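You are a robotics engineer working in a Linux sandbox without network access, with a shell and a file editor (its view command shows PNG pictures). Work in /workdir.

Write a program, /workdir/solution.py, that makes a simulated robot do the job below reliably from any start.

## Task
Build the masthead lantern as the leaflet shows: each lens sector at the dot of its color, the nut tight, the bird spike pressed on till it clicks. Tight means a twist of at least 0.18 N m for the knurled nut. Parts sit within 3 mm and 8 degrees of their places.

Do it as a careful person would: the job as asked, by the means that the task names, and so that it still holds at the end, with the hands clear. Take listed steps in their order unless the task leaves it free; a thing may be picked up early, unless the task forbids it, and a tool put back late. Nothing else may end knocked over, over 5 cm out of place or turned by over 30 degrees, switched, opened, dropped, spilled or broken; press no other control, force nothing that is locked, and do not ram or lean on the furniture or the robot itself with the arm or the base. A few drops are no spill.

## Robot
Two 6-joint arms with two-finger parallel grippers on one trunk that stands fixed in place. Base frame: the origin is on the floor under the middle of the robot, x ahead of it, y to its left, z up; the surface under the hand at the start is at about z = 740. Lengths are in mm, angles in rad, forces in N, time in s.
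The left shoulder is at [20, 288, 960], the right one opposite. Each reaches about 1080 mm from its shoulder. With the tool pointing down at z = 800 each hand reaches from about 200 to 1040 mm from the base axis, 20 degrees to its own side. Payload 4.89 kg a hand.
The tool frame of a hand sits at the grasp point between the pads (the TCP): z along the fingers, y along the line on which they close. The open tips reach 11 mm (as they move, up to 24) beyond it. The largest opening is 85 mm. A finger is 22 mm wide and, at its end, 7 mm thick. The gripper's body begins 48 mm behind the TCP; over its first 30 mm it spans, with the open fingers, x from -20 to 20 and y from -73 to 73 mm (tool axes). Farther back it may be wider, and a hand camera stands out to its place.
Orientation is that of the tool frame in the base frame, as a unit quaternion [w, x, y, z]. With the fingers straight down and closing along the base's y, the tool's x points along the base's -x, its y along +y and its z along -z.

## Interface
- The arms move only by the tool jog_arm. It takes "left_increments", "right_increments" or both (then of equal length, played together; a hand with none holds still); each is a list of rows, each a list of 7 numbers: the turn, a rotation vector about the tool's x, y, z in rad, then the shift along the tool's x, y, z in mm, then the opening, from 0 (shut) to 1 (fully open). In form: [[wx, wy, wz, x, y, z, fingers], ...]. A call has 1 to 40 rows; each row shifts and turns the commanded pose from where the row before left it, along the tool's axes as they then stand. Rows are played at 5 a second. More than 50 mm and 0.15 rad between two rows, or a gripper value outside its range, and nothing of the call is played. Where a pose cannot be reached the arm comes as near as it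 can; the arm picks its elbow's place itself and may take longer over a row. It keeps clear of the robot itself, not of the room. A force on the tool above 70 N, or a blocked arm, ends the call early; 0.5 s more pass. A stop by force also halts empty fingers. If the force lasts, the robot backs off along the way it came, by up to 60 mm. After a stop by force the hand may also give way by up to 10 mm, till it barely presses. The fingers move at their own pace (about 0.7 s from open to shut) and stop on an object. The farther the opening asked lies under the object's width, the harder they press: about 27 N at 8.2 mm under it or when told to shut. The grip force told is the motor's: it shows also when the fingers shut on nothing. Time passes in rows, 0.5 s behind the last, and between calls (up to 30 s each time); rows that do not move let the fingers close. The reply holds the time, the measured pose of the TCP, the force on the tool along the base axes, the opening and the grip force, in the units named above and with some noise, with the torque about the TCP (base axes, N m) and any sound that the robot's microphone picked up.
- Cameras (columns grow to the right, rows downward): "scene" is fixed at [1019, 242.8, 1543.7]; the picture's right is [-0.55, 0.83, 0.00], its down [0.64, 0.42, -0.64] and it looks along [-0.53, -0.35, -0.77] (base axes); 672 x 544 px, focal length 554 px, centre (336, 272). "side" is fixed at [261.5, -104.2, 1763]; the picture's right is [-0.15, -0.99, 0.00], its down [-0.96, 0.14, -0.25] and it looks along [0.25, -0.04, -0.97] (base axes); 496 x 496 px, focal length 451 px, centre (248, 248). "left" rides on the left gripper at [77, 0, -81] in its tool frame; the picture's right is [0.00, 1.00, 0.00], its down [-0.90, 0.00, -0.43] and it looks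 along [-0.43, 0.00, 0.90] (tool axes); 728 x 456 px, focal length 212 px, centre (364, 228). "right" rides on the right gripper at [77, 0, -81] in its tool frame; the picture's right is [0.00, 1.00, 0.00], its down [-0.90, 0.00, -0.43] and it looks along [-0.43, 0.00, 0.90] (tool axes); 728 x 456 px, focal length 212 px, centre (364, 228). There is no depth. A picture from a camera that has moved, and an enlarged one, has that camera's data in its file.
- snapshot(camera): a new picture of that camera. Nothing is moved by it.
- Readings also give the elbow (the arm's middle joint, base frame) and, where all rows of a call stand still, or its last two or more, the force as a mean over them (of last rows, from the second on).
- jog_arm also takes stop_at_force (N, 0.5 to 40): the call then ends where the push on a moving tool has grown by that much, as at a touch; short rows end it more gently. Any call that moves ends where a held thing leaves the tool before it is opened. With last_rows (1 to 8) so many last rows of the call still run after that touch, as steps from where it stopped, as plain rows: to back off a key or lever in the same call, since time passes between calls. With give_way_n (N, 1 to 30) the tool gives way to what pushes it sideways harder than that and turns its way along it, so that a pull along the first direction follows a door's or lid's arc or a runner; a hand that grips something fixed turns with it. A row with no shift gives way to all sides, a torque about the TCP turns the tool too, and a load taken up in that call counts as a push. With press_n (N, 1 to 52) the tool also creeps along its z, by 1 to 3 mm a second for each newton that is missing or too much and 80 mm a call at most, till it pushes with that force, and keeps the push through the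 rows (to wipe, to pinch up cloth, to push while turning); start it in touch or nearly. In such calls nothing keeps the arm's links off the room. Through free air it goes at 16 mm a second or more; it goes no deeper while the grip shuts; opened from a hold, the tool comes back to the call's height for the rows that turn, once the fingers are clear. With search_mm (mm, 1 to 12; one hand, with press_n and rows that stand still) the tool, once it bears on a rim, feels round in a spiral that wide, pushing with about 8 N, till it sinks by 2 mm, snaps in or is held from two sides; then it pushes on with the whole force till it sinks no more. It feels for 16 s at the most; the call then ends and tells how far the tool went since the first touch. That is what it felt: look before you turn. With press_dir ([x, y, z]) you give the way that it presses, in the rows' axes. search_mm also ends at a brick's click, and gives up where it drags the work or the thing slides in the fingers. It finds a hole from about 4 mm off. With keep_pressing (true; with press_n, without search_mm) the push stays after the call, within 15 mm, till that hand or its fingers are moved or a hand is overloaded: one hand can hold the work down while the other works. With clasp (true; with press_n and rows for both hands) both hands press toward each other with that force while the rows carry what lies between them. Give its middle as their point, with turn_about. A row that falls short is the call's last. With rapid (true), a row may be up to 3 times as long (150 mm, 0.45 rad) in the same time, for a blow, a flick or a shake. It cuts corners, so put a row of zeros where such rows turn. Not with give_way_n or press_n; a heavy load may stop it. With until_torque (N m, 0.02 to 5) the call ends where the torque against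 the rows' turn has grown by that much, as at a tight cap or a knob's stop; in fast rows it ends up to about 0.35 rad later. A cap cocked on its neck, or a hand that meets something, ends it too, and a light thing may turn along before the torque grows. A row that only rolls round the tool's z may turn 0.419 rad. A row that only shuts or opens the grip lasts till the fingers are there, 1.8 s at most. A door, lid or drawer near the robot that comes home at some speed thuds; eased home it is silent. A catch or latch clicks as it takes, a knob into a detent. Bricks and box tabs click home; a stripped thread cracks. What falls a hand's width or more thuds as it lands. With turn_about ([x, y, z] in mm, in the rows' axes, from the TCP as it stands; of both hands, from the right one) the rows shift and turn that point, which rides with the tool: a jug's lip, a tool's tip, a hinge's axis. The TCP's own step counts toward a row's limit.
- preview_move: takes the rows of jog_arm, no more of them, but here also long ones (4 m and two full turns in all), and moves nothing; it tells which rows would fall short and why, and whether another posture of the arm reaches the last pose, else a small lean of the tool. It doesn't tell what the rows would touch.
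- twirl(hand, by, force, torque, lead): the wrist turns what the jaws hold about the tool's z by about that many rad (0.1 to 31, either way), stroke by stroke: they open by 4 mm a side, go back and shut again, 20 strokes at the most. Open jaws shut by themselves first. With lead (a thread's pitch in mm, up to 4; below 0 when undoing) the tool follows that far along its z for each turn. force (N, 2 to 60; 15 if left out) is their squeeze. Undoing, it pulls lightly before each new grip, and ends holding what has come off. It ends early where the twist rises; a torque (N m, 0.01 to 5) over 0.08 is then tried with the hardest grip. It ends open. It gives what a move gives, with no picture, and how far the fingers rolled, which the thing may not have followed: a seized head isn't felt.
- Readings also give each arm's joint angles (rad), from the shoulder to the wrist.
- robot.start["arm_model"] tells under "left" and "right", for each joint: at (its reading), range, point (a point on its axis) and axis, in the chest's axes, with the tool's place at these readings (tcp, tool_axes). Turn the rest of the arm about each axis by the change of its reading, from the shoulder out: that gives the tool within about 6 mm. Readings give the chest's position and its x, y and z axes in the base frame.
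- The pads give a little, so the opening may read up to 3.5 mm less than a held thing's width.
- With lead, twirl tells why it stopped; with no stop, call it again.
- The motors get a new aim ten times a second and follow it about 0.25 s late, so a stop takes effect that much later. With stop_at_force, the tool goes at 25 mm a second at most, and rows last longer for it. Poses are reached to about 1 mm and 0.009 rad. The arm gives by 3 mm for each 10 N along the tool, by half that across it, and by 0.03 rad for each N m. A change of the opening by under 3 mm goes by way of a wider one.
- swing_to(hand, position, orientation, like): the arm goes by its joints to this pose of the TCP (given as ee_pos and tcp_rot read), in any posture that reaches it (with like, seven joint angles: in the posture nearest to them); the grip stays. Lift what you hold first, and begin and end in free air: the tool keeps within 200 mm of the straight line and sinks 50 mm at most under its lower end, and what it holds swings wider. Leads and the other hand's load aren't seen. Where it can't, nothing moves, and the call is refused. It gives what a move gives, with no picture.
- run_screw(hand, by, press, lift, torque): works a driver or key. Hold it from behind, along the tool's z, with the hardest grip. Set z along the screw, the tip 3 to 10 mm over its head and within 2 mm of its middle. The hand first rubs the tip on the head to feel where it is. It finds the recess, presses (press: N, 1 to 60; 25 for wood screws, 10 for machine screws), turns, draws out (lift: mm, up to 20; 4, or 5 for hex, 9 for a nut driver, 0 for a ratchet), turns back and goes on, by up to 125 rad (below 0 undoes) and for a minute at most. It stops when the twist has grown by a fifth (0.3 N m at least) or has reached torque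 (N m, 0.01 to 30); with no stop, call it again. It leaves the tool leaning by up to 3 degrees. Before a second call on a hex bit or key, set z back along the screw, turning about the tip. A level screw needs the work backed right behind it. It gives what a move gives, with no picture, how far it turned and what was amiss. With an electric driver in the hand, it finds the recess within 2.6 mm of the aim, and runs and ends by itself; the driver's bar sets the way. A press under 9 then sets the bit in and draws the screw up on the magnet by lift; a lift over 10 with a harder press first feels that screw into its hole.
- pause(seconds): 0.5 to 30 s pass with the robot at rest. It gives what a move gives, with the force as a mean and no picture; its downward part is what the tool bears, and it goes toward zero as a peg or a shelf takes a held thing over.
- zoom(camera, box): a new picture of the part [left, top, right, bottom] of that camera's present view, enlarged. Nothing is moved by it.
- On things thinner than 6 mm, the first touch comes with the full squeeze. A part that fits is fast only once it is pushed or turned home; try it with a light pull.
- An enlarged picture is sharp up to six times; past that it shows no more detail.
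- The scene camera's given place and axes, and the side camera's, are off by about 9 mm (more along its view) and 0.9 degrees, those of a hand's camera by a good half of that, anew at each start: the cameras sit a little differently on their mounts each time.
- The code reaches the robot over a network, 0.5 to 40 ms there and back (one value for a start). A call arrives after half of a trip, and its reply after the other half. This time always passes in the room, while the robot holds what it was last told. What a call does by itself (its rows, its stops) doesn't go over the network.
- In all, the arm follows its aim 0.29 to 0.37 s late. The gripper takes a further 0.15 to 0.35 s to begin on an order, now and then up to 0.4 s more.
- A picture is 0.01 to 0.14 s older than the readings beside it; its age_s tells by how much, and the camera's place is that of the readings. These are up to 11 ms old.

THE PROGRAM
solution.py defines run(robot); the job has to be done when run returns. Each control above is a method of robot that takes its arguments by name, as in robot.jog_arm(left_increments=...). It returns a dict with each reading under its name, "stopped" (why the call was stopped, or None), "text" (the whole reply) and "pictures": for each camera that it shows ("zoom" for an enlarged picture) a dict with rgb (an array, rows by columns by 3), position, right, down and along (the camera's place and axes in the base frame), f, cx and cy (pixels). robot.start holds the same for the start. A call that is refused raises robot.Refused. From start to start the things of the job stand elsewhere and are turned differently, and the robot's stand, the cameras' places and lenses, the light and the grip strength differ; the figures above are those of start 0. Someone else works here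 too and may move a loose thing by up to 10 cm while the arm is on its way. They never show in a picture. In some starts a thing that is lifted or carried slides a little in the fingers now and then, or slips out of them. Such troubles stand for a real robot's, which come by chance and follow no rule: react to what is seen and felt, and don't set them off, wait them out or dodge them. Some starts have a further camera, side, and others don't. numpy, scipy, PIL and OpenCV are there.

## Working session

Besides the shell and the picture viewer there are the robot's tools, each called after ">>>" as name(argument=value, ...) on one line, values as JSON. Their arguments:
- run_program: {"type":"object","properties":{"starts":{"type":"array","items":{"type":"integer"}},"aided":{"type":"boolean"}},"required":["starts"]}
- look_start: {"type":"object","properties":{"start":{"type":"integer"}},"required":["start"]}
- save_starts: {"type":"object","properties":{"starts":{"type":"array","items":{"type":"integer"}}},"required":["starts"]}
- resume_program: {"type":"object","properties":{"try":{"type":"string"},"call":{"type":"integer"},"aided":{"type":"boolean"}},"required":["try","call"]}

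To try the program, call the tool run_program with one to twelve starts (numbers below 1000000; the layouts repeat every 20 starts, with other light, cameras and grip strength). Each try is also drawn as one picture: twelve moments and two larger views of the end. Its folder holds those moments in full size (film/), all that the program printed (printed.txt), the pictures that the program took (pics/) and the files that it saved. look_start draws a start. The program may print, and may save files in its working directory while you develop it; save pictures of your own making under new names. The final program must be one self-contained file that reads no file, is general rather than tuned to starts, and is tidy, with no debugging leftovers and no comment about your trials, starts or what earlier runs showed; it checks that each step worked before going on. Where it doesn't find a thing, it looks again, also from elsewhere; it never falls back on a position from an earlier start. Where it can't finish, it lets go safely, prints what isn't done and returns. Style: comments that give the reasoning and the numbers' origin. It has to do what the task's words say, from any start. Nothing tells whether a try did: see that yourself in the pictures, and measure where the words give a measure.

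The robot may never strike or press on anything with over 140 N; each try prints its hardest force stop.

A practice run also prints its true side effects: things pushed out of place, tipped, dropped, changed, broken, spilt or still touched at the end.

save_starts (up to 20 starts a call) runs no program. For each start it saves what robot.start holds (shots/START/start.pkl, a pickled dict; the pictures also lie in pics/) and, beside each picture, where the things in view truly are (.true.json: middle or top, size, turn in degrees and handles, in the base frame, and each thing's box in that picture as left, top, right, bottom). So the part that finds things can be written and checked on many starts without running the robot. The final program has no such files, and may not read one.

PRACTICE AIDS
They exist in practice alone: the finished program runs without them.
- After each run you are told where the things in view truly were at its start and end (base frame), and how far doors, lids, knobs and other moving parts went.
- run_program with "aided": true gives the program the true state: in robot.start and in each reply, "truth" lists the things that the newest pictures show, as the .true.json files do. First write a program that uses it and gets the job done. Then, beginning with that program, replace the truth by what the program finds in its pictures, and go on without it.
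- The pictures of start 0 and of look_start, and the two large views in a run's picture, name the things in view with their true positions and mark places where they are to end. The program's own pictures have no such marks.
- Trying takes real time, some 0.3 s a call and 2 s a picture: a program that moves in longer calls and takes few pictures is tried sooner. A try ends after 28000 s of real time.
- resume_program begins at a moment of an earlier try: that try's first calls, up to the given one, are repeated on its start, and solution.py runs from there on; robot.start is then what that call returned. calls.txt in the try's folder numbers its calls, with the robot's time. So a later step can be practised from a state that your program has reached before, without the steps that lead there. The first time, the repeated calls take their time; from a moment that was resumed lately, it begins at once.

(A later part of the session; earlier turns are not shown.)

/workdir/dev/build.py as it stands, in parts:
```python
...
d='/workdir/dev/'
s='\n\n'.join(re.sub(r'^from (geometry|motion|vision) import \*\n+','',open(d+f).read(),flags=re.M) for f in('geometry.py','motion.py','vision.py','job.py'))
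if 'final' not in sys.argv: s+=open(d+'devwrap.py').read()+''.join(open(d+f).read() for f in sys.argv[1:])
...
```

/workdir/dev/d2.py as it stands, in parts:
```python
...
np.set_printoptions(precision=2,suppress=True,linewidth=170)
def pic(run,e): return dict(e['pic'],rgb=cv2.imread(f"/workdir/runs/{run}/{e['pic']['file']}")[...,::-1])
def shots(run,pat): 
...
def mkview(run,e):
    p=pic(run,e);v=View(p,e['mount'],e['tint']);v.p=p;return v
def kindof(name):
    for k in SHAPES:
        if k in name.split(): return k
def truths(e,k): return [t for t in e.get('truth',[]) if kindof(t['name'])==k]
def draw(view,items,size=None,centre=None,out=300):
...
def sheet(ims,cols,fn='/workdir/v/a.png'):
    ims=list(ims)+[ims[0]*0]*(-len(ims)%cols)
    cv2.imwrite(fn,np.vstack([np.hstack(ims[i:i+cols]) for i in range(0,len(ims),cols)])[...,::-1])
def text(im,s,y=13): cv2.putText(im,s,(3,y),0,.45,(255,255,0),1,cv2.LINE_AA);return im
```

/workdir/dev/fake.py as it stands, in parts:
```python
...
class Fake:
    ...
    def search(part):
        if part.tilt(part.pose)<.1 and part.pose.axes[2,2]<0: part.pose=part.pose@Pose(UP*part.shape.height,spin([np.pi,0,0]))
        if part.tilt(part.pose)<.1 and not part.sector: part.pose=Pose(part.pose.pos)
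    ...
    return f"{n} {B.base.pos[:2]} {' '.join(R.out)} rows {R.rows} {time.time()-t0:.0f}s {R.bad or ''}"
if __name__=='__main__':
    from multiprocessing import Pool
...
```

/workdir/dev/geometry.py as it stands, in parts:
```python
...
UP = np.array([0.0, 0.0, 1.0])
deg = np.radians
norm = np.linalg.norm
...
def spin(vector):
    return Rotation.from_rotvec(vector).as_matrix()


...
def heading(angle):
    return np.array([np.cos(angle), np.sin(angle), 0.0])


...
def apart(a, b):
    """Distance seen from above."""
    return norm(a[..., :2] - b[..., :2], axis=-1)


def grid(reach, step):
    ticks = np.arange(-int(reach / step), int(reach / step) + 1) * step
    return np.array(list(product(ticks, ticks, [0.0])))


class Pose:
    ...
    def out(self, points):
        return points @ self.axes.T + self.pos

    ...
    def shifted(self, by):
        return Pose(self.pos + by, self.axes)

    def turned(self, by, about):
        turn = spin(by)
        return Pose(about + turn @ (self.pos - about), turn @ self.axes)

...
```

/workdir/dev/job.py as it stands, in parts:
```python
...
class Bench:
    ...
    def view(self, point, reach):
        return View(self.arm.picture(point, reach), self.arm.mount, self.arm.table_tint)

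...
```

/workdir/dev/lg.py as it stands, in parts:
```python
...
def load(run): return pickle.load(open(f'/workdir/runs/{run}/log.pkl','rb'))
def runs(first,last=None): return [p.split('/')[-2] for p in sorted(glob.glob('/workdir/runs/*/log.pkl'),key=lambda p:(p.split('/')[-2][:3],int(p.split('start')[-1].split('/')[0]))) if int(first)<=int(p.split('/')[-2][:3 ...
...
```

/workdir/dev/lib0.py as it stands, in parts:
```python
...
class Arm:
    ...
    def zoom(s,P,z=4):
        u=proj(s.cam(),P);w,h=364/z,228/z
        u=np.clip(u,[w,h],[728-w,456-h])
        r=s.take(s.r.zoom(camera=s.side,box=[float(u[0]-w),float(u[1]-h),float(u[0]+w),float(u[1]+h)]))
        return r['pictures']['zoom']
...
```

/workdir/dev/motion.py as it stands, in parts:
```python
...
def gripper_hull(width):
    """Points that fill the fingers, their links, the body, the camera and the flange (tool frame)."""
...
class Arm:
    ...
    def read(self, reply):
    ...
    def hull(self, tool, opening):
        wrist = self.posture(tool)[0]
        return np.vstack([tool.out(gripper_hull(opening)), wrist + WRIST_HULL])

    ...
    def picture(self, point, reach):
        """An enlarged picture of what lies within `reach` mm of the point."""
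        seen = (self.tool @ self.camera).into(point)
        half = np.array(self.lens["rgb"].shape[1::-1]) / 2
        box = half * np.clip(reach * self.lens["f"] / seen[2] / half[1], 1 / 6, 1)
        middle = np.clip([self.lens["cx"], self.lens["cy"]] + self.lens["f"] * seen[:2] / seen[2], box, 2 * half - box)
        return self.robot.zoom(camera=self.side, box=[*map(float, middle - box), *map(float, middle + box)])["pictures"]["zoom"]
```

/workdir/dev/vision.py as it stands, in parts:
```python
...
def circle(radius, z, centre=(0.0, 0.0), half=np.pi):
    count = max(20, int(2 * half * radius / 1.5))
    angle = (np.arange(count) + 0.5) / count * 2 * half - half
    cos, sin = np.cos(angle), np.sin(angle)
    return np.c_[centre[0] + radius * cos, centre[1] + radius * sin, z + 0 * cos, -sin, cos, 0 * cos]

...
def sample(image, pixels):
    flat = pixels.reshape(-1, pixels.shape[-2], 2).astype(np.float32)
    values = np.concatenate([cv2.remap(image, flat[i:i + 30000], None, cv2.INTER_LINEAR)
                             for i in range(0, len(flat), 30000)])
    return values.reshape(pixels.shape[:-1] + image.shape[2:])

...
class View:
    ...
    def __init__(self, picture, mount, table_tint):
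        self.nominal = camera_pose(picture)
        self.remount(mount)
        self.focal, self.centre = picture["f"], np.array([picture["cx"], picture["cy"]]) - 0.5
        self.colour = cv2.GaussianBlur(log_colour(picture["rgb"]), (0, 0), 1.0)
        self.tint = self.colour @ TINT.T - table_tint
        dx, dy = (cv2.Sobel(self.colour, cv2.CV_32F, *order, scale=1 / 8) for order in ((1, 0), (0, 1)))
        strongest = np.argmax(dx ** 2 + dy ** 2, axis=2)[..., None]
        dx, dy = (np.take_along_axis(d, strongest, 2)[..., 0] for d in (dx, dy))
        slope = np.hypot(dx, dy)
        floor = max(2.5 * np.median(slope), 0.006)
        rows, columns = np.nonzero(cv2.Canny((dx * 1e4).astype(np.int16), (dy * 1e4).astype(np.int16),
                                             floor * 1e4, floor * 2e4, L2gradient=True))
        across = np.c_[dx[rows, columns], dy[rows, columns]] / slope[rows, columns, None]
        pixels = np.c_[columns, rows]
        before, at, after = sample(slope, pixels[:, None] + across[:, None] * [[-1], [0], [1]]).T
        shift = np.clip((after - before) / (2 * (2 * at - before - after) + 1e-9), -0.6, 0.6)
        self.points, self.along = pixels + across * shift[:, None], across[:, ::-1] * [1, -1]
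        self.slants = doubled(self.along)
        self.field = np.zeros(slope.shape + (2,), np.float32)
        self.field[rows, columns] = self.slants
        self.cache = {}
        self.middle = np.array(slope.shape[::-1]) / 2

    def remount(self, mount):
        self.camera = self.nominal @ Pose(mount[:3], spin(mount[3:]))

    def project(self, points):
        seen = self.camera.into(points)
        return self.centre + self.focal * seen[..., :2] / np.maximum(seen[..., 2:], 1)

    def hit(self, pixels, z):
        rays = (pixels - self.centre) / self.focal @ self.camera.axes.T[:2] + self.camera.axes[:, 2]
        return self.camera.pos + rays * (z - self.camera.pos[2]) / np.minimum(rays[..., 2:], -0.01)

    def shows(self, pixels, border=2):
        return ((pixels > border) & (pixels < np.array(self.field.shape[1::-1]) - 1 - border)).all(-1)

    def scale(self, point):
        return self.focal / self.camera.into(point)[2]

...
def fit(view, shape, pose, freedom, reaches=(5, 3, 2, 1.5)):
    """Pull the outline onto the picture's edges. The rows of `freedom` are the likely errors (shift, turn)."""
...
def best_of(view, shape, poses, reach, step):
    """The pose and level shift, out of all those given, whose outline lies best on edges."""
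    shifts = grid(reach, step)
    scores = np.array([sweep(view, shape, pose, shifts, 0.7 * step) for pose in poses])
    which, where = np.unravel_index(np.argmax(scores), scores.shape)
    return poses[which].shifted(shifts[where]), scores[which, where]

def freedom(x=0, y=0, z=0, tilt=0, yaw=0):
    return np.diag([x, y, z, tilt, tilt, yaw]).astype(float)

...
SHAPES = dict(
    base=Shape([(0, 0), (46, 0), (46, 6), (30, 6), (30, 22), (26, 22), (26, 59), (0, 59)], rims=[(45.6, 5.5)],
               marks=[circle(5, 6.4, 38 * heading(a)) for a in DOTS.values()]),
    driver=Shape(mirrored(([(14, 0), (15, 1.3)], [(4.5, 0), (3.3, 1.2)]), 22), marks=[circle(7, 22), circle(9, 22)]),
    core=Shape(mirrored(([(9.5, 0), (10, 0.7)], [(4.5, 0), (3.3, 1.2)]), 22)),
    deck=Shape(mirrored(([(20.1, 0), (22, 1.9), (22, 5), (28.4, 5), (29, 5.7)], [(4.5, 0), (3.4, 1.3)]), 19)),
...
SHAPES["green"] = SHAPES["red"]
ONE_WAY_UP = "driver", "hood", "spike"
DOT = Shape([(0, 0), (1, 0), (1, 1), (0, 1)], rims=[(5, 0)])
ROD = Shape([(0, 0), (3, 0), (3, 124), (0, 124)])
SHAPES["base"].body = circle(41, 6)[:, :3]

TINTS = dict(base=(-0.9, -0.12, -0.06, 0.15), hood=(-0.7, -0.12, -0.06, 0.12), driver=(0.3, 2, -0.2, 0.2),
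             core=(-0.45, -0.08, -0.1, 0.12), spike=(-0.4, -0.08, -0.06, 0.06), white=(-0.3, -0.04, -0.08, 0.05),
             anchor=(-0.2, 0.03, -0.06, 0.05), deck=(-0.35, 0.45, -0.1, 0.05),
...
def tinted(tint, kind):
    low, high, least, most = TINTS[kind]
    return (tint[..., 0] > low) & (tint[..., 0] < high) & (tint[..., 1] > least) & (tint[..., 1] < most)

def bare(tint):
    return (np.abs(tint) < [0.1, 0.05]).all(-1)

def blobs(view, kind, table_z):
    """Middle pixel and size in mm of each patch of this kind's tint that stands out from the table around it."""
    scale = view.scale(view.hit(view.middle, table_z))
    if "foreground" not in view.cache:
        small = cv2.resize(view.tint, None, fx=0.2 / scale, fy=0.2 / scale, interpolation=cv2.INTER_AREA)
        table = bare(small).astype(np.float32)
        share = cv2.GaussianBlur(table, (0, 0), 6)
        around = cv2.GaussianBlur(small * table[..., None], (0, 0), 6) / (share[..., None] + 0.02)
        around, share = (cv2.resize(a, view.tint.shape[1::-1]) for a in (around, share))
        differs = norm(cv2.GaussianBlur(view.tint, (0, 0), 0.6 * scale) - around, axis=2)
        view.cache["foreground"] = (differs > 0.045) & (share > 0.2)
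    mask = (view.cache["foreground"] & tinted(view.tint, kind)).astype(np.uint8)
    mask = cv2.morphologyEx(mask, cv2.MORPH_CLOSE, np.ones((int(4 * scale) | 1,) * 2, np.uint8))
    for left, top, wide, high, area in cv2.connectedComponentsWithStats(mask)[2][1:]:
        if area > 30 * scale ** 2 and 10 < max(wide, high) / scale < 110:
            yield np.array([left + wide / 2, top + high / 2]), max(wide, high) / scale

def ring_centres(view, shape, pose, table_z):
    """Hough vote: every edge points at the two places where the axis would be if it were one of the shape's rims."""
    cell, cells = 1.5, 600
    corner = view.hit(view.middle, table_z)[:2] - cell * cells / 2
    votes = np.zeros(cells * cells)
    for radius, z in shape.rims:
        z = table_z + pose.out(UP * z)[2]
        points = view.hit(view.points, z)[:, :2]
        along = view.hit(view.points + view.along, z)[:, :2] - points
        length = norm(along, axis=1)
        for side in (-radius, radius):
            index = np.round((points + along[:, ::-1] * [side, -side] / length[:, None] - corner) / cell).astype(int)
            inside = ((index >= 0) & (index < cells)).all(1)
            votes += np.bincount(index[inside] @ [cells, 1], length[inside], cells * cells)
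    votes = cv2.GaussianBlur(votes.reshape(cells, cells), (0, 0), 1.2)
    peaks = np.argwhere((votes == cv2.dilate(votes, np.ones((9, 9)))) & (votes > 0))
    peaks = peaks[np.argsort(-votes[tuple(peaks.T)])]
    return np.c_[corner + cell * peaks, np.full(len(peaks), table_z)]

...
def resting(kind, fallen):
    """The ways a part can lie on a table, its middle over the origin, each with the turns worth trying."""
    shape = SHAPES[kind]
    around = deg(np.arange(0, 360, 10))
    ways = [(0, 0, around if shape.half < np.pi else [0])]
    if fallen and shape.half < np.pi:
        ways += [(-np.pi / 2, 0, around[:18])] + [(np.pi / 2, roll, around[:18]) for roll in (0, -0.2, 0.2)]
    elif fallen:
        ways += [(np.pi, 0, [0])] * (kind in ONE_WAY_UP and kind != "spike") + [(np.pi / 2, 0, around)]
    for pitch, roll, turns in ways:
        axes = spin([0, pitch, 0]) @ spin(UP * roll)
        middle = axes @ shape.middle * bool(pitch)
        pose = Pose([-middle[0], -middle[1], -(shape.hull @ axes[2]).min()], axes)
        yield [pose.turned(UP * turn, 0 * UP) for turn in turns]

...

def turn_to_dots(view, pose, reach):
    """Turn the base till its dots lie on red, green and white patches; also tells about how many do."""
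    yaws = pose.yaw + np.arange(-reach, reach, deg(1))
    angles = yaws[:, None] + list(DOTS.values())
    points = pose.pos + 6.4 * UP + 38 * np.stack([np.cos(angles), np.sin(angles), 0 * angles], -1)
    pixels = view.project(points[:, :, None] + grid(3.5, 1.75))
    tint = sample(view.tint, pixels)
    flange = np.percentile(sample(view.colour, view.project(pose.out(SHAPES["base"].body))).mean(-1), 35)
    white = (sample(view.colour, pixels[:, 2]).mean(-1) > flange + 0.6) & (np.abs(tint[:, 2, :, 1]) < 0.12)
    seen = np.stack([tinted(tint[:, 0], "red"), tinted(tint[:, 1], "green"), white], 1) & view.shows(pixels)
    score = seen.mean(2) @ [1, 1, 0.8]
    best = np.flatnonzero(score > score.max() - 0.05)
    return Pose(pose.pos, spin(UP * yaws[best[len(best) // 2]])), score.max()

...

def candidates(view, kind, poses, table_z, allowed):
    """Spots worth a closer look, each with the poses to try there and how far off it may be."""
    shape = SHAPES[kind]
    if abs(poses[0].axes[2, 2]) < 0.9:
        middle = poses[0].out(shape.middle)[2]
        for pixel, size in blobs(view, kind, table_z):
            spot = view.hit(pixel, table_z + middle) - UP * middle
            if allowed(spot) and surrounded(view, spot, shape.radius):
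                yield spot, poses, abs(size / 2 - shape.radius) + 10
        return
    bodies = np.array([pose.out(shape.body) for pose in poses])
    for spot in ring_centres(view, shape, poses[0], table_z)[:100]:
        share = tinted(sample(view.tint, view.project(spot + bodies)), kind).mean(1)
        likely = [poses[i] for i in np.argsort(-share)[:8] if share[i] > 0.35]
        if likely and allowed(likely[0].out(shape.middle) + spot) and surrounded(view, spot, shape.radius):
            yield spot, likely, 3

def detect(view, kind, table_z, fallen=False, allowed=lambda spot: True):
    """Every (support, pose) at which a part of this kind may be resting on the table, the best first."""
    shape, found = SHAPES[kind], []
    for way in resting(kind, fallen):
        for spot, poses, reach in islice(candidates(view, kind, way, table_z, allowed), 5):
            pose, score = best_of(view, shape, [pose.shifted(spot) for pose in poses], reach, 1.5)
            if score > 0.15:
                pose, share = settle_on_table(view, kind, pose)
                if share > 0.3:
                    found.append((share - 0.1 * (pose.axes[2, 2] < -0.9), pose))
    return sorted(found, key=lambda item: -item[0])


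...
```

```bash
cd /workdir/dev; cat > st.py <<'E'
from d2 import *
import re
# story: notes with the true state of the part at work
def story(run,t0=0,t1=1e9,pat=''):
    tr=[];last=''
    for e in load(run):
        if 'truth' in e: tr=e['truth']
        if e['call']!='note' or not t0<=e['t']<=t1: continue
        m=e['msg'];k=e['tag'].split(':')[0]
        if not k or m.startswith(('#track_base True','#measure','#take True','#detect_base')): continue
        T=' '.join(f"({x['centre'][0]:.0f},{x['centre'][1]:.0f},{x['centre'][2]-740:.0f} y{x['yaw']:.0f} t{x['tilt']})" for x in tr if kindof(x['name'])==k)
        m=re.sub(r'\.\d*(?=[ \]])','',re.sub(r' +',' ',m.replace('[ ','['))) if not m.startswith('#detect') else re.sub(r'\.\d?(?=[ \]])','',re.sub(r' +',' ',m.replace('[ ','[')))
        m=m.replace('#detect '+k,'det').replace('#detect ','det:')
        s=f"{e['t']:.0f} {k[:3]} {e['tag'].split('/')[-1].split(':')[-1][:6]} {m[:95]} {T if T!=last else ''}";last=T
        if re.search(pat,s): print(s)
if __name__=='__main__': story(sys.argv[1],*map(float,sys.argv[2:4]),*sys.argv[4:])
E
python st.py 025_start4 0 2000 | grep -v "det:" | cut -c1-170
```

```text
173 dri fetch #plan right [331 190 774] [54 0] w46 tilt0 mount (332,191,11 y51 t0)
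206 dri fetch det 0.95 [331 190 740] y0 zz1.00 
225 dri  The driver module slipped from the fingers. (536,65,15 y180 t90)
234 dri search det 0.54 [536 53 755] y92 zz0.00 
237 dri search det 0.77 [534 75 755] y-91 zz0.00 
237 dri fetch #plan right [534 57 768] [89 30] w46 tilt90 raise 
246 dri fetch det 0.83 [535 75 755] y-90 zz0.00 
275 dri search det 0.77 [392 140 740] y0 zz1.00; 0.64 [392 140 762] y180 zz-1.00 (392,141,11 y92 t180)
275 dri  X ok 
275 cor fetch #plan right [289 -187 774] [21 0] w36 tilt0 mount (508,21,11 y-54 t0) (290,-186,11 y132 t0)
281 cor fetch det 0.71 [289 -186 740] y0 zz1.00 
299 cor  The lower lamp core slipped from the fingers. (508,21,11 y-54 t0) (288,-77,9 y7 t90)
308 cor search det 0.84 [286 -67 750] y-83 zz0.00 
308 cor fetch #plan right [289 -86 768] [97 30] w36 tilt90 raise 
317 cor fetch det 0.82 [286 -67 750] y-83 zz0.00; 0.42 [247 -29 750] y-157 zz0.00 
348 cor search det 0.78 [507 -223 740] y0 zz1.00; 0.44 [513 -234 750] y108 zz0.00 (508,21,11 y-54 t0) (508,-222,11 y58 t0)
348 cor  X ok 
348 anc fetch #plan right [384 -205 777] [13 0] w68 tilt0 mount (384,-204,16 y-138 t0)
354 anc fetch det 0.82 [383 -204 740] y0 zz1.00 
372 anc  The anchor light lens slipped from the fingers. (532,-36,17 y7 t180)
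381 anc search det 0.80 [532 -37 740] y0 zz1.00; 0.80 [532 -37 740] y0 zz1.00 
381 anc  X ok 
381 nut fetch #plan right [550 -120 766] [48 0] w42 tilt0 mount (550,-119,6 y-15 t0)
389 nut fetch det 0.82 [549 -120 740] y0 zz1.00 
406 nut  The knurled nut slipped from the fingers. (386,-138,6 y-99 t0)
415 nut search det 0.85 [386 -137 740] y0 zz1.00 
415 nut  X ok 
415 spi fetch #plan right [413 -89 767] [27 0] w34 tilt0 mount (414,-88,26 y4 t0)
420 spi fetch det 0.78 [413 -89 740] y0 zz1.00 
438 spi  The bird spike slipped from the fingers. (520,-87,9 y114 t90)
446 spi search det 0.74 [495 -97 749] y23 zz0.00; 0.32 [490 21 740] y0 zz1.00 
446 spi fetch #plan right [492 -99 768] [24 30] w34 tilt90 shift 
458 spi fetch det 0.81 [496 -97 749] y24 zz0.00 
487 spi search det 0.66 [452 -129 749] y-0 zz0.00 (479,-129,9 y90 t90)
487 spi fetch #plan right [475 -130 766] [-1 -45] w34 tilt90 raise 
497 spi fetch det 0.80 [453 -129 749] y-0 zz0.00; 0.35 [463 -129 740] y0 zz1.00 
528 spi search det 0.54 [479 -131 740] y0 zz1.00; 0.33 [512 5 740] y0 zz1.00 (480,-131,26 y57 t0)
533 spi search det 0.59 [479 -131 740] y0 zz1.00 
533 spi  X ok 
533 hoo fetch #plan right [528 121 762] [23 0] w74 tilt0 mount (528,122,7 y-40 t0)
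540 hoo fetch det 0.86 [527 121 740] y0 zz1.00 
552 hoo  X no pose (528,121,7 y-40 t0)
559 hoo  The hood slipped from the fingers. (539,83,7 y-42 t0)
567 hoo search det 0.71 [538 81 740] y0 zz1.00; 0.31 [527 94 740] y0 zz1.00 
567 hoo  X ok 
567 dec fetch #plan right [434 293 762] [53 0] w74 tilt0 mount (434,294,9 y12 t0)
574 dec fetch det 0.88 [434 293 740] y0 zz1.00 
594 dec  The middle deck slipped from the fingers. (399,-31,10 y4 t1)
603 dec search det 0.82 [399 -32 740] y0 zz1.00 
603 dec  X ok 
603 dri fetch #plan right [392 140 774] [47 0] w46 tilt0 mount (392,141,11 y92 t180)
610 dri fetch det 0.93 [392 140 740] y0 zz1.00 
622 dri  X no pose (393,141,11 y92 t180)
628 dri  The driver module slipped from the fingers. (392,139,11 y92 t180)
635 dri search det 0.78 [392 138 740] y0 zz1.00; 0.63 [391 138 762] y180 zz-1.00 
635 dri  X ok 
635 cor fetch #plan right [508 20 774] [-28 0] w36 tilt0 mount (508,21,11 y-54 t0) (508,-222,11 y58 t0)
641 cor fetch det 0.72 [508 20 740] y0 zz1.00 
659 cor  The upper lamp core slipped from the fingers. (435,80,9 y167 t90) (508,-222,11 y58 t0)
682 cor search det 0.41 [432 79 740] y0 zz1.00 
727 cor identi det 0.82 [507 -223 740] y0 zz1.00; 0.41 [478 -134 740] y0 zz1.00 
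727 cor identi det 0.83 [507 -223 740] y0 zz1.00; 0.52 [479 -132 740] y0 zz1.00 
727 cor identi det 0.74 [508 -223 740] y0 zz1.00; 0.55 [496 -218 750] y-39 zz0.00 
727 cor identi det 0.50 [517 -61 750] y37 zz0.00; 0.33 [306 278 750] y-147 zz0.00 
727 cor identi det 0.37 [845 717 740] y0 zz1.00 
727 cor identi det 0.33 [501 717 740] y0 zz1.00 
727 cor search #identify driver [392 138 751]; core [508 -223 751]; red [299 270 762]; green [454 28 746]; whi 
801 cor identi det 0.46 [420 91 750] y-88 zz0.00 
801 cor identi det 0.30 [439 81 740] y0 zz1.00 
801 cor identi det 0.53 [400 -335 750] y43 zz0.00; 0.33 [366 -294 740] y0 zz1.00 
801 cor identi det 0.80 [507 -223 740] y0 zz1.00; 0.41 [479 -130 740] y0 zz1.00 
801 cor identi det 0.82 [507 -223 740] y0 zz1.00; 0.53 [514 -232 750] y142 zz0.00 
801 cor identi det 0.34 [385 -321 750] y63 zz0.00 
801 cor search #identify driver [392 138 751]; core [508 -223 751]; red [300 269 762]; green [454 29 746]; whi 
801 hoo fetch #plan right [539 82 762] [20 0] w74 tilt0 mount (539,83,7 y-42 t0)
837 hoo fetch det 0.82 [538 82 740] y0 zz1.00 
856 hoo  The hood slipped from the fingers. (375,54,19 y84 t151)
865 hoo search det 0.53 [376 54 740] y0 zz1.00; 0.51 [376 53 754] y180 zz-1.00 
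869 hoo search det 0.47 [374 55 740] y0 zz1.00; 0.41 [378 50 740] y0 zz1.00 
874 hoo search det 0.42 [376 49 754] y180 zz-1.00; 0.31 [527 69 769] y172 zz0.00 
884 hoo search det 0.46 [376 64 740] y0 zz1.00; 0.35 [376 56 754] y180 zz-1.00 
930 hoo identi det 0.33 [396 -313 769] y-151 zz0.00; 0.32 [382 -309 740] y0 zz1.00 
930 hoo identi det 0.53 [374 55 740] y0 zz1.00; 0.46 [378 49 754] y180 zz-1.00 
930 hoo search #identify driver [392 138 751]; core [508 -223 751]; red [299 270 762]; green [454 29 746]; whi 
930 hoo  X ok 
```

```bash
cd /workdir/dev; python st.py 025_start9 0 3000 | grep -v -E "det:|identi det|tilt0 mount|fetch det 0.[789]. \[[0-9 -]*\] y0 zz1.00 $" | cut -c1-130 | sed 's/slipped from the fingers//' | awk 'NR<=62 || /X /'
```

```text
228 dri  The driver module . (533,-75,15 y-134 t90)
237 dri search det 0.78 [524 -65 755] y-44 zz0.00 
237 dri fetch #plan right [544 -84 766] [-44 -45] w46 tilt90 raise 
245 dri fetch det 0.79 [540 -81 755] y136 zz0.00 
276 dri search det 0.83 [391 -38 740] y0 zz1.00; 0.72 [391 -38 762] y180 zz-1.00 (391,-40,11 y-180 t180)
276 dri  X ok 
281 cor fetch det 0.85 [458 88 740] y0 zz1.00; 0.30 [468 164 740] y0 zz1.00 
299 cor  The lower lamp core . (477,13,9 y-59 t90) (387,60,11 y-5 t0)
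308 cor search det 0.58 [654 -37 750] y71 zz0.00; 0.56 [662 122 750] y104 zz0.00 
308 cor fetch #plan right [661 -20 768] [-108 30] w36 tilt90 raise 
318 cor fetch det 0.46 [642 -83 750] y-18 zz0.00 
325 cor search det 0.30 [736 -220 740] y0 zz1.00 
327 cor search det 0.30 [468 14 740] y0 zz1.00 
334 cor search det 0.31 [751 148 740] y0 zz1.00 
382 cor search #identify driver [391 -39 751]; core [387 61 751]; red [405 170 762]; green [371 -222 762]; whi 
382 cor  X ok 
439 anc  The anchor light lens . (506,154,16 y-140 t0)
448 anc search det 0.81 [506 154 740] y0 zz1.00; 0.36 [484 138 766] y52 zz0.00 
448 anc  X ok 
471 nut  The knurled nut . (390,-63,5 y-171 t180)
480 nut search det 0.82 [389 -62 740] y0 zz1.00 
480 nut  X ok 
505 spi  The bird spike . (672,96,9 y134 t90)
513 spi search det 0.64 [653 79 749] y44 zz0.00 
513 spi fetch #plan left [653 79 768] [-136 -30] w34 tilt90 shift 
527 spi fetch det 0.86 [653 78 749] y43 zz0.00; 0.35 [650 29 749] y-32 zz0.00 
558 spi search det 0.60 [566 -158 749] y-177 zz0.00; 0.45 [426 -224 749] y-38 zz0.00 (541,-161,9 y-89 t90)
558 spi fetch #plan left [546 -160 763] [-177 -60] w34 tilt90 raise 
570 spi fetch det 0.81 [567 -159 749] y-178 zz0.00; 0.32 [476 -122 749] y75 zz0.00 
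583 spi fetch #take False 
583 spi fetch #plan left [545 -160 766] [1 45] w34 tilt90 raise 
592 spi fetch det 0.84 [566 -159 749] y-179 zz0.00 
623 spi search det 0.47 [540 -158 740] y0 zz1.00; 0.46 [426 -224 749] y-38 zz0.00 
627 spi search det 0.47 [539 -157 740] y0 zz1.00; 0.36 [544 -170 749] y85 zz0.00 
632 spi search det 0.52 [539 -157 740] y0 zz1.00; 0.35 [425 -221 749] y-37 zz0.00 
638 spi search det 0.57 [539 -158 740] y0 zz1.00; 0.34 [543 -149 749] y-127 zz0.00 
638 spi  X ok 
692 dec  The middle deck . 
702 dec search det 0.53 [416 -117 740] y0 zz1.00 
707 dec search det 0.63 [419 -115 740] y0 zz1.00 
707 dec  X ok 
777 dri search #identify driver [381 -67 751]; core [373 102 751]; red [405 170 762]; green [371 -222 762]; wh 
822 dri  X no pose (381,-68,11 y151 t180)
828 dri  The driver module . (320,-102,11 y90 t0)
838 dri search det 0.84 [320 -101 740] y0 zz1.00; 0.68 [320 -101 762] y180 zz-1.00 
838 dri  X ok 
838 cor fetch #plan right [470 -259 766] [-33 -45] w36 tilt90 raise (477,13,9 y-59 t90) (373,101,11 y-10 t0)
844 cor fetch det 0.43 [484 -314 750] y-141 zz0.00; 0.41 [530 -251 750] y72 zz0.00 
849 cor search det 0.60 [651 -189 750] y103 zz0.00; 0.59 [644 -351 750] y71 zz0.00 
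849 cor fetch #plan right [646 -168 766] [104 -45] w36 tilt90 raise 
858 cor fetch det 0.42 [675 -117 750] y-4 zz0.00; 0.42 [604 -118 750] y-147 zz0.00 
866 cor search det 0.59 [728 -114 750] y103 zz0.00; 0.41 [444 -262 750] y51 zz0.00 
880 cor fetch #plan left [713 -107 763] [-166 -60] w31 tilt90 shift 
951 cor search #identify driver [320 -101 751]; core [373 102 751]; red [405 170 762]; green [371 -222 762]; w 
951 cor fetch #plan right [469 -260 766] [-34 -45] w36 tilt90 raise 
985 cor fetch det 0.44 [517 -253 750] y70 zz0.00; 0.43 [483 -318 750] y-141 zz0.00 
990 cor search det 0.63 [640 -353 750] y71 zz0.00; 0.61 [648 -191 750] y103 zz0.00 
990 cor fetch #plan right [647 -333 766] [71 -45] w36 tilt90 raise 
997 cor fetch det 0.43 [627 -284 750] y175 zz0.00; 0.41 [696 -304 750] y-36 zz0.00 
1001 cor search det 0.63 [826 -440 750] y71 zz0.00 
1001 cor fetch #plan right [826 -440 766] [72 45] w36 tilt90 raise 
1006 cor fetch det 0.43 [886 -388 750] y-36 zz0.00; 0.38 [799 -355 750] y-5 zz0.00 
```

```bash
cd /workdir/dev; cat > t_v.py <<'E'
from d2 import *
# t_v.py run:t:kind ... -> crops round the true place in the first picture taken at or after t
ims=[]
for a in sys.argv[1:]:
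    run,t,k,*n=a.split(':');L=load(run);e=[e for e in L if 'pic' in e and e['t']>=float(t)-.6][0];v=mkview(run,e)
    T=truths(e,k)[int(n[0]) if n else 0];ims.append(text(draw(v,[],60,np.array(T['centre']),300),f"{k} {t} t{T['tilt']} y{T['yaw']}"))
sheet(ims,4)
E
python t_v.py 025_start4:246:driver 025_start4:275:driver 025_start4:610:driver 025_start4:206:driver 025_start4:668:core 025_start4:672:core 025_start4:865:hood 025_start4:458:spike
```

```text
Traceback (most recent call last):
  File "/workdir/dev/t_v.py", line 5, in <module>
    run,t,k,*n=a.split(':');L=load(run);e=[e for e in L if 'pic' in e and e['t']>=float(t)-.6][0];v=mkview(run,e)
                                                                          ~^^^^^
KeyError: 't'
```

View /workdir/v/a.png

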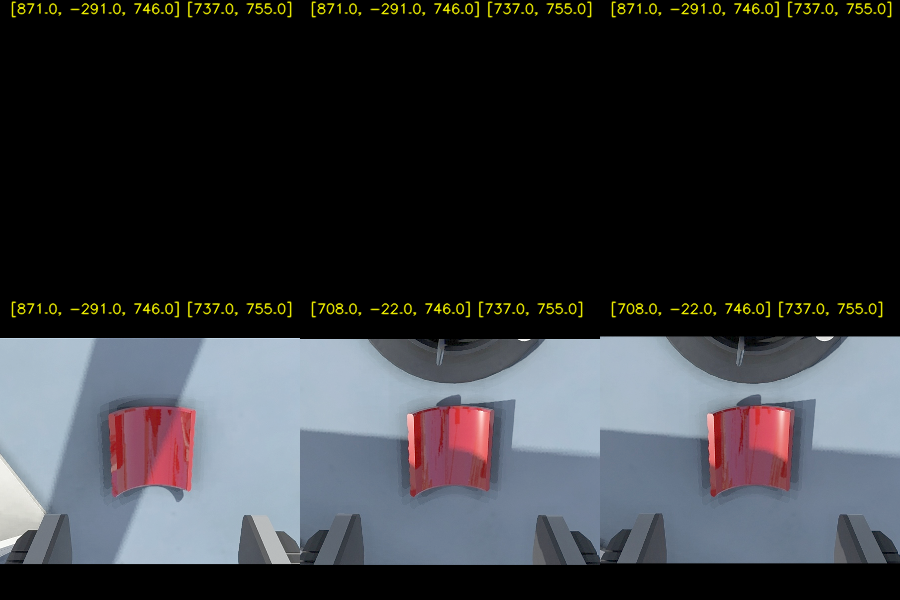

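```bash
cd /workdir/dev; cat >> d2.py <<'E'
_load=load
def load(run):
    L=_load(run);t=0
    for e in L: t=e.setdefault('t',t)
    return L
E
python t_v.py 025_start4:246:driver 025_start4:275:driver 025_start4:610:driver 025_start4:206:driver 025_start4:668:core 025_start9:308:core 025_start4:865:hood 025_start4:458:spike 025_start9:702:deck 025_start9:623:spike 025_start4:317:core 025_start9:245:driver
```

```text
Traceback (most recent call last):
  File "/workdir/dev/t_v.py", line 6, in <module>
    T=truths(e,k)[int(n[0]) if n else 0];ims.append(text(draw(v,[],60,np.array(T['centre']),300),f"{k} {t} t{T['tilt']} y{T['yaw']}"))
      ~~~~~~~~~~~^^^^^^^^^^^^^^^^^^^^^^^
IndexError: list index out of range
```

View /workdir/v/a.png

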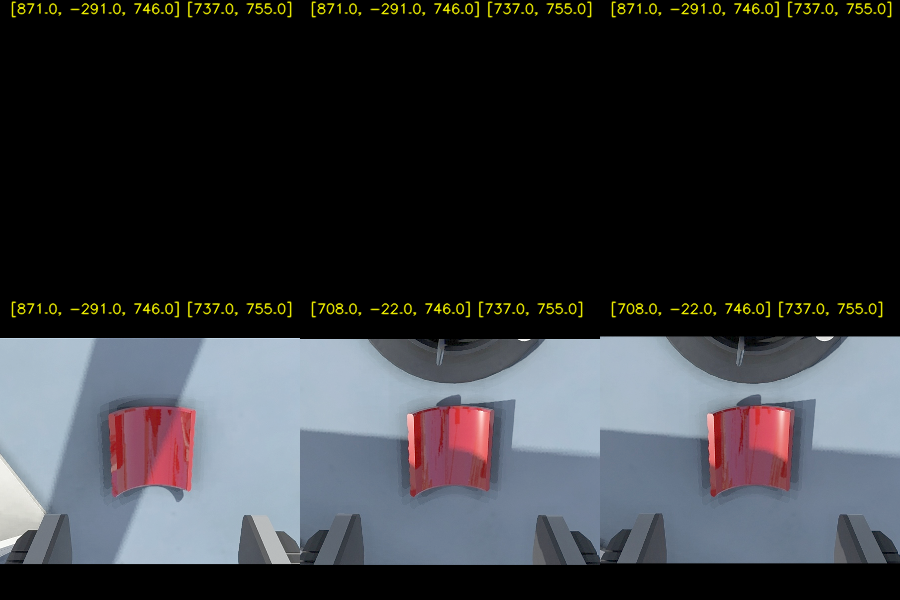

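```bash
cd /workdir/dev; cat >> d2.py <<'E'
def load(run):
    L=_load(run);t=0
    for e in L: t=e.setdefault('t',t)
    for i,e in enumerate(L):
        if 'pic' in e and not e.get('truth'): e['truth']=next((x['truth'] for x in L[i:] if x.get('truth')),[])
    return L
E
cat > t_v.py <<'E'
from d2 import *
# t_v.py run:t:kind[:n] ... -> crops round the true place in the first picture taken at or after t that shows it
ims=[]
for a in sys.argv[1:]:
    run,t,k,*n=a.split(':');L=load(run);n=int(n[0]) if n else 0
    for e in L:
        if 'pic' in e and e['t']>=float(t)-.6 and len(truths(e,k))>n:
            v=mkview(run,e);T=truths(e,k)[n]
            if v.shows(v.project(np.array(T['centre']))): break
    ims.append(text(draw(v,[],55,np.array(T['centre']),280),f"{k} {e['t']:.0f} t{T['tilt']} y{T['yaw']}"))
sheet(ims,4);print('written')
E
python t_v.py 025_start4:246:driver 025_start4:275:driver 025_start4:610:driver 025_start4:206:driver 025_start4:668:core 025_start9:308:core 025_start4:865:hood 025_start4:458:spike 025_start9:702:deck 025_start9:623:spike 025_start4:317:core:1 025_start9:245:driver
```

```text
written
```

View /workdir/v/a.png

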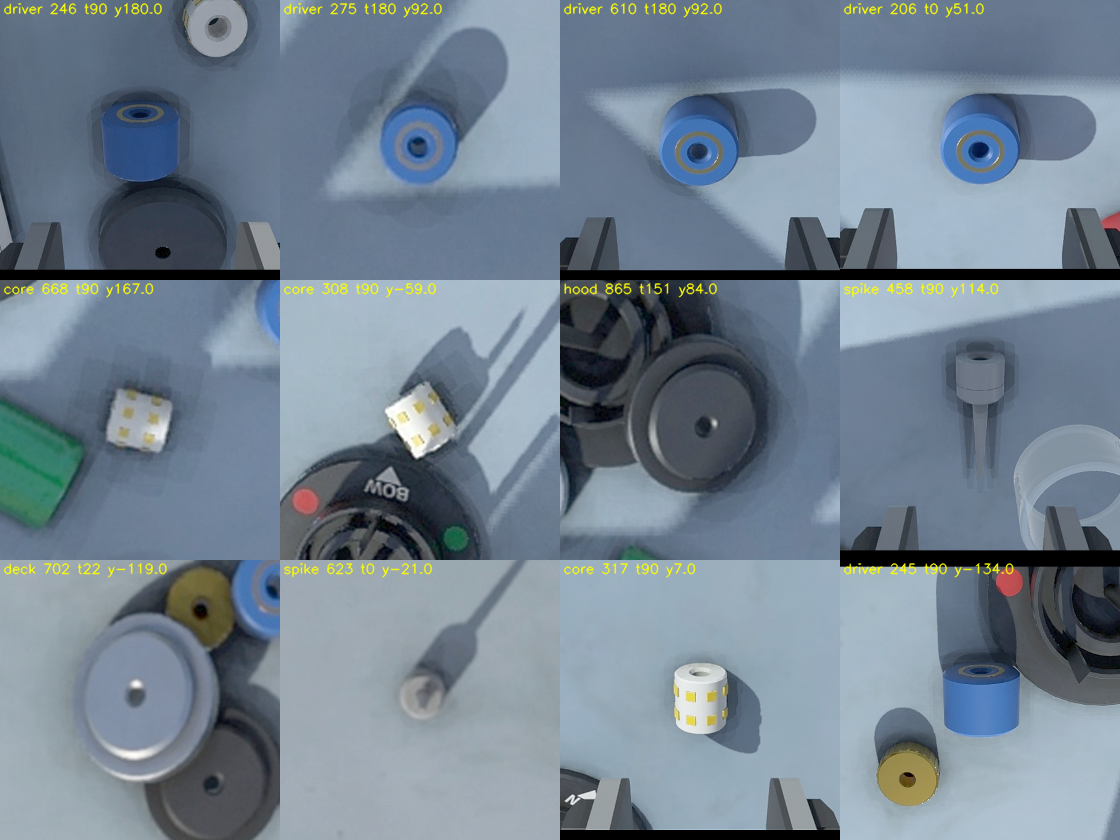

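```bash
cd /workdir/dev; cat > t_core.py <<'E'
from d2 import *
ims=[]
for run,t0,t1,k in (('025_start4',660,690,'core'),('025_start9',300,340,'core'),('025_start4',440,447,'spike'),('025_start9',510,514,'spike')):
    for e in load(run):
        if 'pic' in e and t0<e['t']<t1:
            T=[t for t in truths(e,k) if t['tilt']==90]
            if not T: continue
            v=mkview(run,e);c=np.array(T[0]['centre']);u=v.project(c)
            if not v.shows(u): continue
            b=[(p.round(),round(s)) for p,s in blobs(v,k,740)]
            tint=sample(v.tint,v.project(c+grid(6,2))[None])[0]
            print(run,e['t'],v.tint.shape,round(v.scale(c),2),'tint',np.percentile(tint,[20,50,80],axis=0).ravel(),'blob',[(round(norm(p-u)/v.scale(c)),s) for p,s in b if norm(p-u)<40*v.scale(c)],len(b))
            if len(ims)<4 and e['t']-t0<14:
                im=draw(v,[]);m=v.cache['foreground']&tinted(v.tint,k);im[m]=(255,0,255);ims.append(cv2.resize(im,(560,350)))
sheet(ims,2)
E
python t_core.py
```

```text
025_start4 668.2 (456, 728, 2) 1.36 tint [-0.67 -0.02 -0.31  0.   -0.2   0.11] blob [(24, 75)] 9
025_start4 671.0 (456, 728, 2) 1.19 tint [-0.52 -0.02 -0.31  0.   -0.23  0.06] blob [(20, 62)] 12
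025_start4 674.9 (456, 728, 2) 1.36 tint [-0.43 -0.02 -0.24 -0.01 -0.21  0.04] blob [(22, 77)] 9
025_start4 678.0 (456, 728, 2) 1.56 tint [-0.6  -0.03 -0.29  0.   -0.2   0.09] blob [(26, 85)] 8
025_start4 681.9 (456, 728, 2) 1.35 tint [-0.36 -0.02 -0.29 -0.01 -0.21  0.03] blob [(19, 73)] 9
025_start9 307.6 (456, 728, 2) 1.37 tint [-0.59 -0.02 -0.28  0.   -0.2   0.09] blob [] 14
025_start9 327.4 (456, 728, 2) 1.52 tint [-0.6  -0.03 -0.24 -0.02 -0.19  0.12] blob [] 9
025_start4 446.2 (456, 728, 2) 1.23 tint [-0.26  0.   -0.23  0.01 -0.19  0.03] blob [(7, 53)] 12
025_start9 513.4 (456, 728, 2) 1.28 tint [-0.24 -0.01 -0.21  0.   -0.18  0.02] blob [(6, 46)] 8
```

View /workdir/v/a.png

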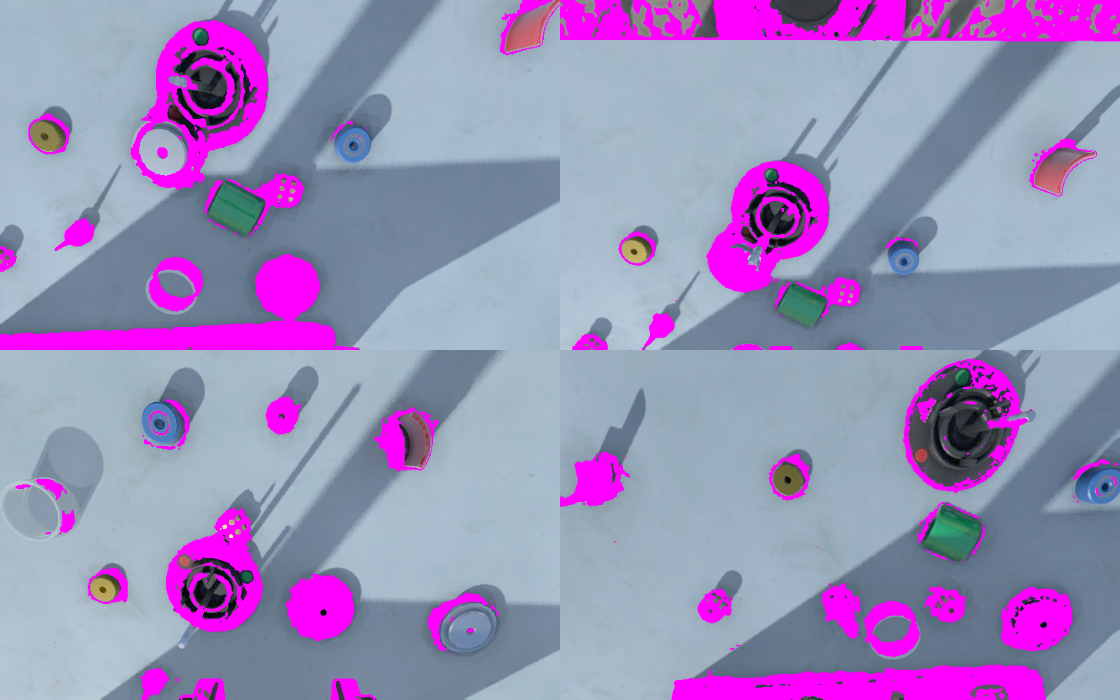

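```bash
cd /workdir/dev; python - <<'E'
s=open('vision.py').read()
a=s.index('def blobs(');b=s.index('def ring_centres(')
s=s[:a]+'''def peaks(image, spacing, least):
    """Row and column of each local maximum, the highest first."""
    found = np.argwhere((image == cv2.dilate(image, np.ones((spacing, spacing)))) & (image > least))
    return found[np.argsort(-image[tuple(found.T)])]

def patches(view, kind, table_z, known):
    """Pixels in the middle of patches of this kind's tint and size that stand out from the table around them (it
    is bluer in the shade) and belong neither to the fingers nor to the `known` things, given as clouds of points."""
    scale = view.scale(view.hit(view.middle, table_z))
    if "foreground" not in view.cache:
        small = cv2.resize(view.tint, None, fx=0.2 / scale, fy=0.2 / scale, interpolation=cv2.INTER_AREA)
        table = bare(small).astype(np.float32)
        share = cv2.GaussianBlur(table, (0, 0), 6)
        around = cv2.GaussianBlur(small * table[..., None], (0, 0), 6) / (share[..., None] + 0.02)
        around, share = (cv2.resize(a, view.tint.shape[1::-1]) for a in (around, share))
        differs = norm(cv2.GaussianBlur(view.tint, (0, 0), 0.6 * scale) - around, axis=2)
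        view.cache["foreground"] = (differs > 0.045) & (share > 0.2)
    mask = (view.cache["foreground"] & tinted(view.tint, kind)).astype(np.float32)
    for cloud in view.fingers + known:
        corners = cv2.convexHull(view.project(cloud).astype(np.int32))
        cv2.polylines(cv2.fillConvexPoly(mask, corners, 0), [corners], True, 0, int(5 * scale))
    small = cv2.resize(mask, None, fx=0.5 / scale, fy=0.5 / scale, interpolation=cv2.INTER_AREA)
    blur = 0.3 * SHAPES[kind].radius
    fill = cv2.GaussianBlur(small, (0, 0), blur) - cv2.GaussianBlur(small, (0, 0), 3 * blur)
    return (peaks(fill, 7, 0.08)[:, ::-1] + 0.5) * 2 * scale

'''+s[b:]
s=s.replace('''    peaks = np.argwhere((votes == cv2.dilate(votes, np.ones((9, 9)))) & (votes > 0))
    peaks = peaks[np.argsort(-votes[tuple(peaks.T)])]
    return np.c_[corner + cell * peaks, np.full(len(peaks), table_z)]''','''    found = peaks(votes, 9, 0)
    return np.c_[corner + cell * found, np.full(len(found), table_z)]''')
s=s.replace('''def candidates(view, kind, poses, table_z, allowed):''','''def candidates(view, kind, poses, table_z, allowed, known=()):''')
s=s.replace('''        for pixel, size in blobs(view, kind, table_z):''','''        for pixel in patches(view, kind, table_z, list(known)):''')
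s=s.replace("yield spot, poses, abs(size / 2 - shape.radius) + 10","yield spot, poses, 6 + 0.45 * shape.radius")
s=s.replace("fallen=False, allowed=lambda spot: True):","fallen=False, allowed=lambda spot: True, known=()):")
s=s.replace("islice(candidates(view, kind, way, table_z, allowed), 5)","islice(candidates(view, kind, way, table_z, allowed, known), 5)")
s=s.replace('''        self.remount(mount)
        self.focal''','''        self.remount(mount)
        self.fingers = picture["fingers"]
        self.focal''')
s=s.replace('ONE_WAY_UP = "driver", "hood", "spike"','ONE_WAY_UP = "hood", "spike"')
s=s.replace('(kind in ONE_WAY_UP and kind != "spike")','(kind == "hood")')
s=s.replace('marks=[circle(7, 22), circle(9, 22)])','marks=[circle(r, z) for r in (7, 9) for z in (0, 22)])')
s=s.replace('''SHAPES["base"].body =''','''SHAPES["spike"].middle = 8 * UP
SHAPES["base"].body =''')
s=s.replace("core=(-0.45, -0.08, -0.1, 0.12)","core=(-0.9, -0.08, -0.1, 0.25)")
s=s.replace('''def turn_to_dots(''','''def prop_up(view, kind, pose, table_z):
    """The best (support, pose) for a part that is roughly so, but propped up by something."""
    shape, found = SHAPES[kind], []
    middle = pose.out(shape.middle)
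    for tip in [0 * UP] + [deg(size) * heading(a) for size in (12, 28) for a in deg(range(0, 360, 45))]:
        guess = pose.turned(tip, middle)
        ray = view.camera.pos - middle
        guess = guess.shifted(ray / ray[2] * (table_z + 1 - guess.out(shape.hull)[:, 2].min()))
        found.append(best_of(view, shape, [guess], 6, 1)[::-1])
    fits = [fit(view, shape, guess, freedom(2, 2, 2, 0.1, 0.1), (8, 5, 3, 2, 1.5))[::-1]
            for _, guess in sorted(found, key=lambda item: -item[0])[:4]]
    return max(fits, key=lambda item: item[0])

def turn_to_dots(''')
open('vision.py','w').write(s)
s=open('motion.py').read()
a=s.index('        return self.robot.zoom(')
s=s[:a]+'''        reply = self.robot.zoom(camera=self.side, box=[*map(float, middle - box), *map(float, middle + box)])
        hull = gripper_hull(round(self.width))
        fingers = [self.tool.out(hull[(hull[:, 2] > -45) & (hull[:, 1] * side >= 0)]) for side in (-1, 1)]
        return dict(reply["pictures"]["zoom"], fingers=fingers)
'''
s=s.replace("tool.out(gripper_hull(opening))","tool.out(gripper_hull(round(opening)))")
open('motion.py','w').write(s)
s=open('d2.py').read()
s=s.replace("def pic(run,e): return dict(e['pic'],","def fing(e):\n    h=gripper_hull(round(e.get('w',60)));return [Pose(e['pos'],e['axes']).out(h[(h[:,2]>-45)&(h[:,1]*s>=0)]) for s in(-1,1)]\ndef pic(run,e): return dict(e['pic'],fingers=fing(e),")
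s=s.replace("    for i,e in enumerate(L):\n        if 'pic' in e and not","    w={}\n    for i,e in enumerate(L):\n        if 'left_width' in e: w=e\n        if 'pic' in e: e['w']=w.get(e['side']+'_width',85)\n        if 'pic' in e and not")
open('d2.py','w').write(s)
E
cat > t_fall.py <<'E'
from d2 import *
import time,collections
def tpose(T,k):
    S=SHAPES[k];c=np.array(T['centre']);return c
def cloud(T):
    k=kindof(T['name']);c=np.array(T['centre'])
    if k=='base': return np.vstack([circle(46,0)[:,:3],circle(46,6)[:,:3],circle(26,59)[:,:3]])+[*c[:2],740]
    S=SHAPES[k];ax=spin(UP*deg(T['yaw']))
    if T['tilt'] in(0,1,179,180): return (S.hull-[S.middle[0],0,S.height/2])@ax.T+c
    return c+np.vstack([circle(20,z)[:,:3] for z in(-5,5)])
def one(a):
    run,e=a;k=e['tag'].split(':')[0];v=mkview(run,e);out=[]
    Ts=[T for T in truths(e,k) if 10<T['tilt']<170 and v.shows(v.project(np.array(T['centre'])),25)]
    T=Ts[0] if Ts else None
    others=[t for t in e['truth'] if t is not T and kindof(t['name'])]
    if not T and k!='core': return
    vac=lambda s:all(apart(s,np.array(t['centre']))>(25 if 'base' in t['name'] else SHAPES[kindof(t['name'])].radius+5) for t in others)
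    t0=time.time();f=detect(v,k,740,True,vac,[cloud(t) for t in others]);S=SHAPES[k]
    mid=lambda p:p.out(np.array([S.middle[0],0,S.height/2]))
    good=[(s,p) for s,p in f if T and apart(mid(p),np.array(T['centre']))<7];bad=[s for s,p in f if not T or apart(mid(p),np.array(T['centre']))>12]
    o=f"{good[0][0]*100:.0f}" if good else ('MISS' if T else '')
    if good and abs(T['tilt']-90)>8:
        s,p=prop_up(v,k,good[0][1],740);o+=f">{s*100:.0f}(t{np.degrees(np.arccos(p.axes[2,2])):.0f}/{T['tilt']} d{norm(mid(p)-T['centre']):.0f})"
    return (run[4:],k,'near' if v.scale(v.hit(v.middle,740))>2.4 else 'wide'),o+(f"!{max(bad)*100:.0f}" if bad and max(bad)>.35 else ''),time.time()-t0
if __name__=='__main__':
    from multiprocessing import Pool
    jobs=[]
    for run in runs(*sys.argv[1:3]):
        n=collections.Counter()
        for e in load(run):
            if 'pic' in e and e['tag'].split(':')[0] and ('search' in e['tag'] or e['tag'].endswith(('pick','fetch','look_closely','spot'))):
                k=e['tag'].split(':')[0]
                if any(10<T['tilt']<170 for T in truths(e,k)):
                    n[k]+=1
                    if n[k]<=16: jobs.append((run,e))
    R=collections.defaultdict(list);tt=[]
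    with Pool(2) as p:
        for r in p.imap(one,jobs):
            if r and r[1]: R[r[0]].append(r[1]);tt.append(r[2])
    for k in R: print(*k,*R[k])
    print('time',np.mean(tt),max(tt))
E
OMP_NUM_THREADS=1 python t_fall.py 22 25
```

```text
start32 green near 71 69
start32 green wide 68!42
start32 white wide 69!37
start32 white near 80 80
start35 green wide 65!38 75!36 70 77 72 76 76!38
start35 green near 70 73 78 75 79 79 78
start30 red wide 60 66
start30 red near 81 76 71
start32 red wide 70!36
start32 red near 77
start33 red wide 80 70!45
start33 red near 74 74 73 75 75 75 75 74 76 76 76
start35 white wide 74
start35 white near 73
start4 driver wide 59
start4 driver near 84
start4 core wide 83 85!57 87!44 70!42 85!49 56!40 !35 !37 !66 73 !47 !49
start4 core near 83
start4 spike wide 74!39 67!45
start4 spike near 72 78
start4 hood wide 51>64(t27/151 d3) 42>69(t28/151 d4) 59>66(t15/151 d6) 35>78(t151/151 d1) 52>61(t30/151 d4)
start9 driver wide 77
start9 driver near 78
start9 core wide 81!36 81 !48 !45 !52 74!55 !65 !64 !59 !42 !74 63!63 62!48 !54
start9 core near !47
start9 spike wide 67!49 62!45
start9 spike near 85 81
start9 deck wide 55>67(t23/22 d4) 62>77(t24/22 d5)
time 1.038769384448448 3.1557552814483643
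```

```bash
cd /workdir/dev; cat > t_fp.py <<'E'
from t_fall import *
ims=[]
for run in ('025_start4','025_start9'):
    n=0
    for e in load(run):
        if 'pic' in e and e['tag'].startswith('core') and 'search' in e['tag'] and n<16:
            n+=1;k='core';v=mkview(run,e);Ts=[T for T in truths(e,k) if 10<T['tilt']<170]
            others=[t for t in e['truth'] if t not in Ts and kindof(t['name'])]
            vac=lambda s:all(apart(s,np.array(t['centre']))>(25 if 'base' in t['name'] else SHAPES[kindof(t['name'])].radius+5) for t in others)
            for s,p in detect(v,k,740,True,vac,[cloud(t) for t in others]):
                m=p.out(SHAPES[k].middle)
                if s>.5 and not any(apart(m,np.array(T['centre']))<12 for T in Ts): ims.append(text(draw(v,[(SHAPES[k],p)],45,m,180),f"{s:.2f} {m[:2].round()}"))
sheet(ims[:12],6);print(len(ims))
E
OMP_NUM_THREADS=1 python t_fp.py
```

```text
19
```

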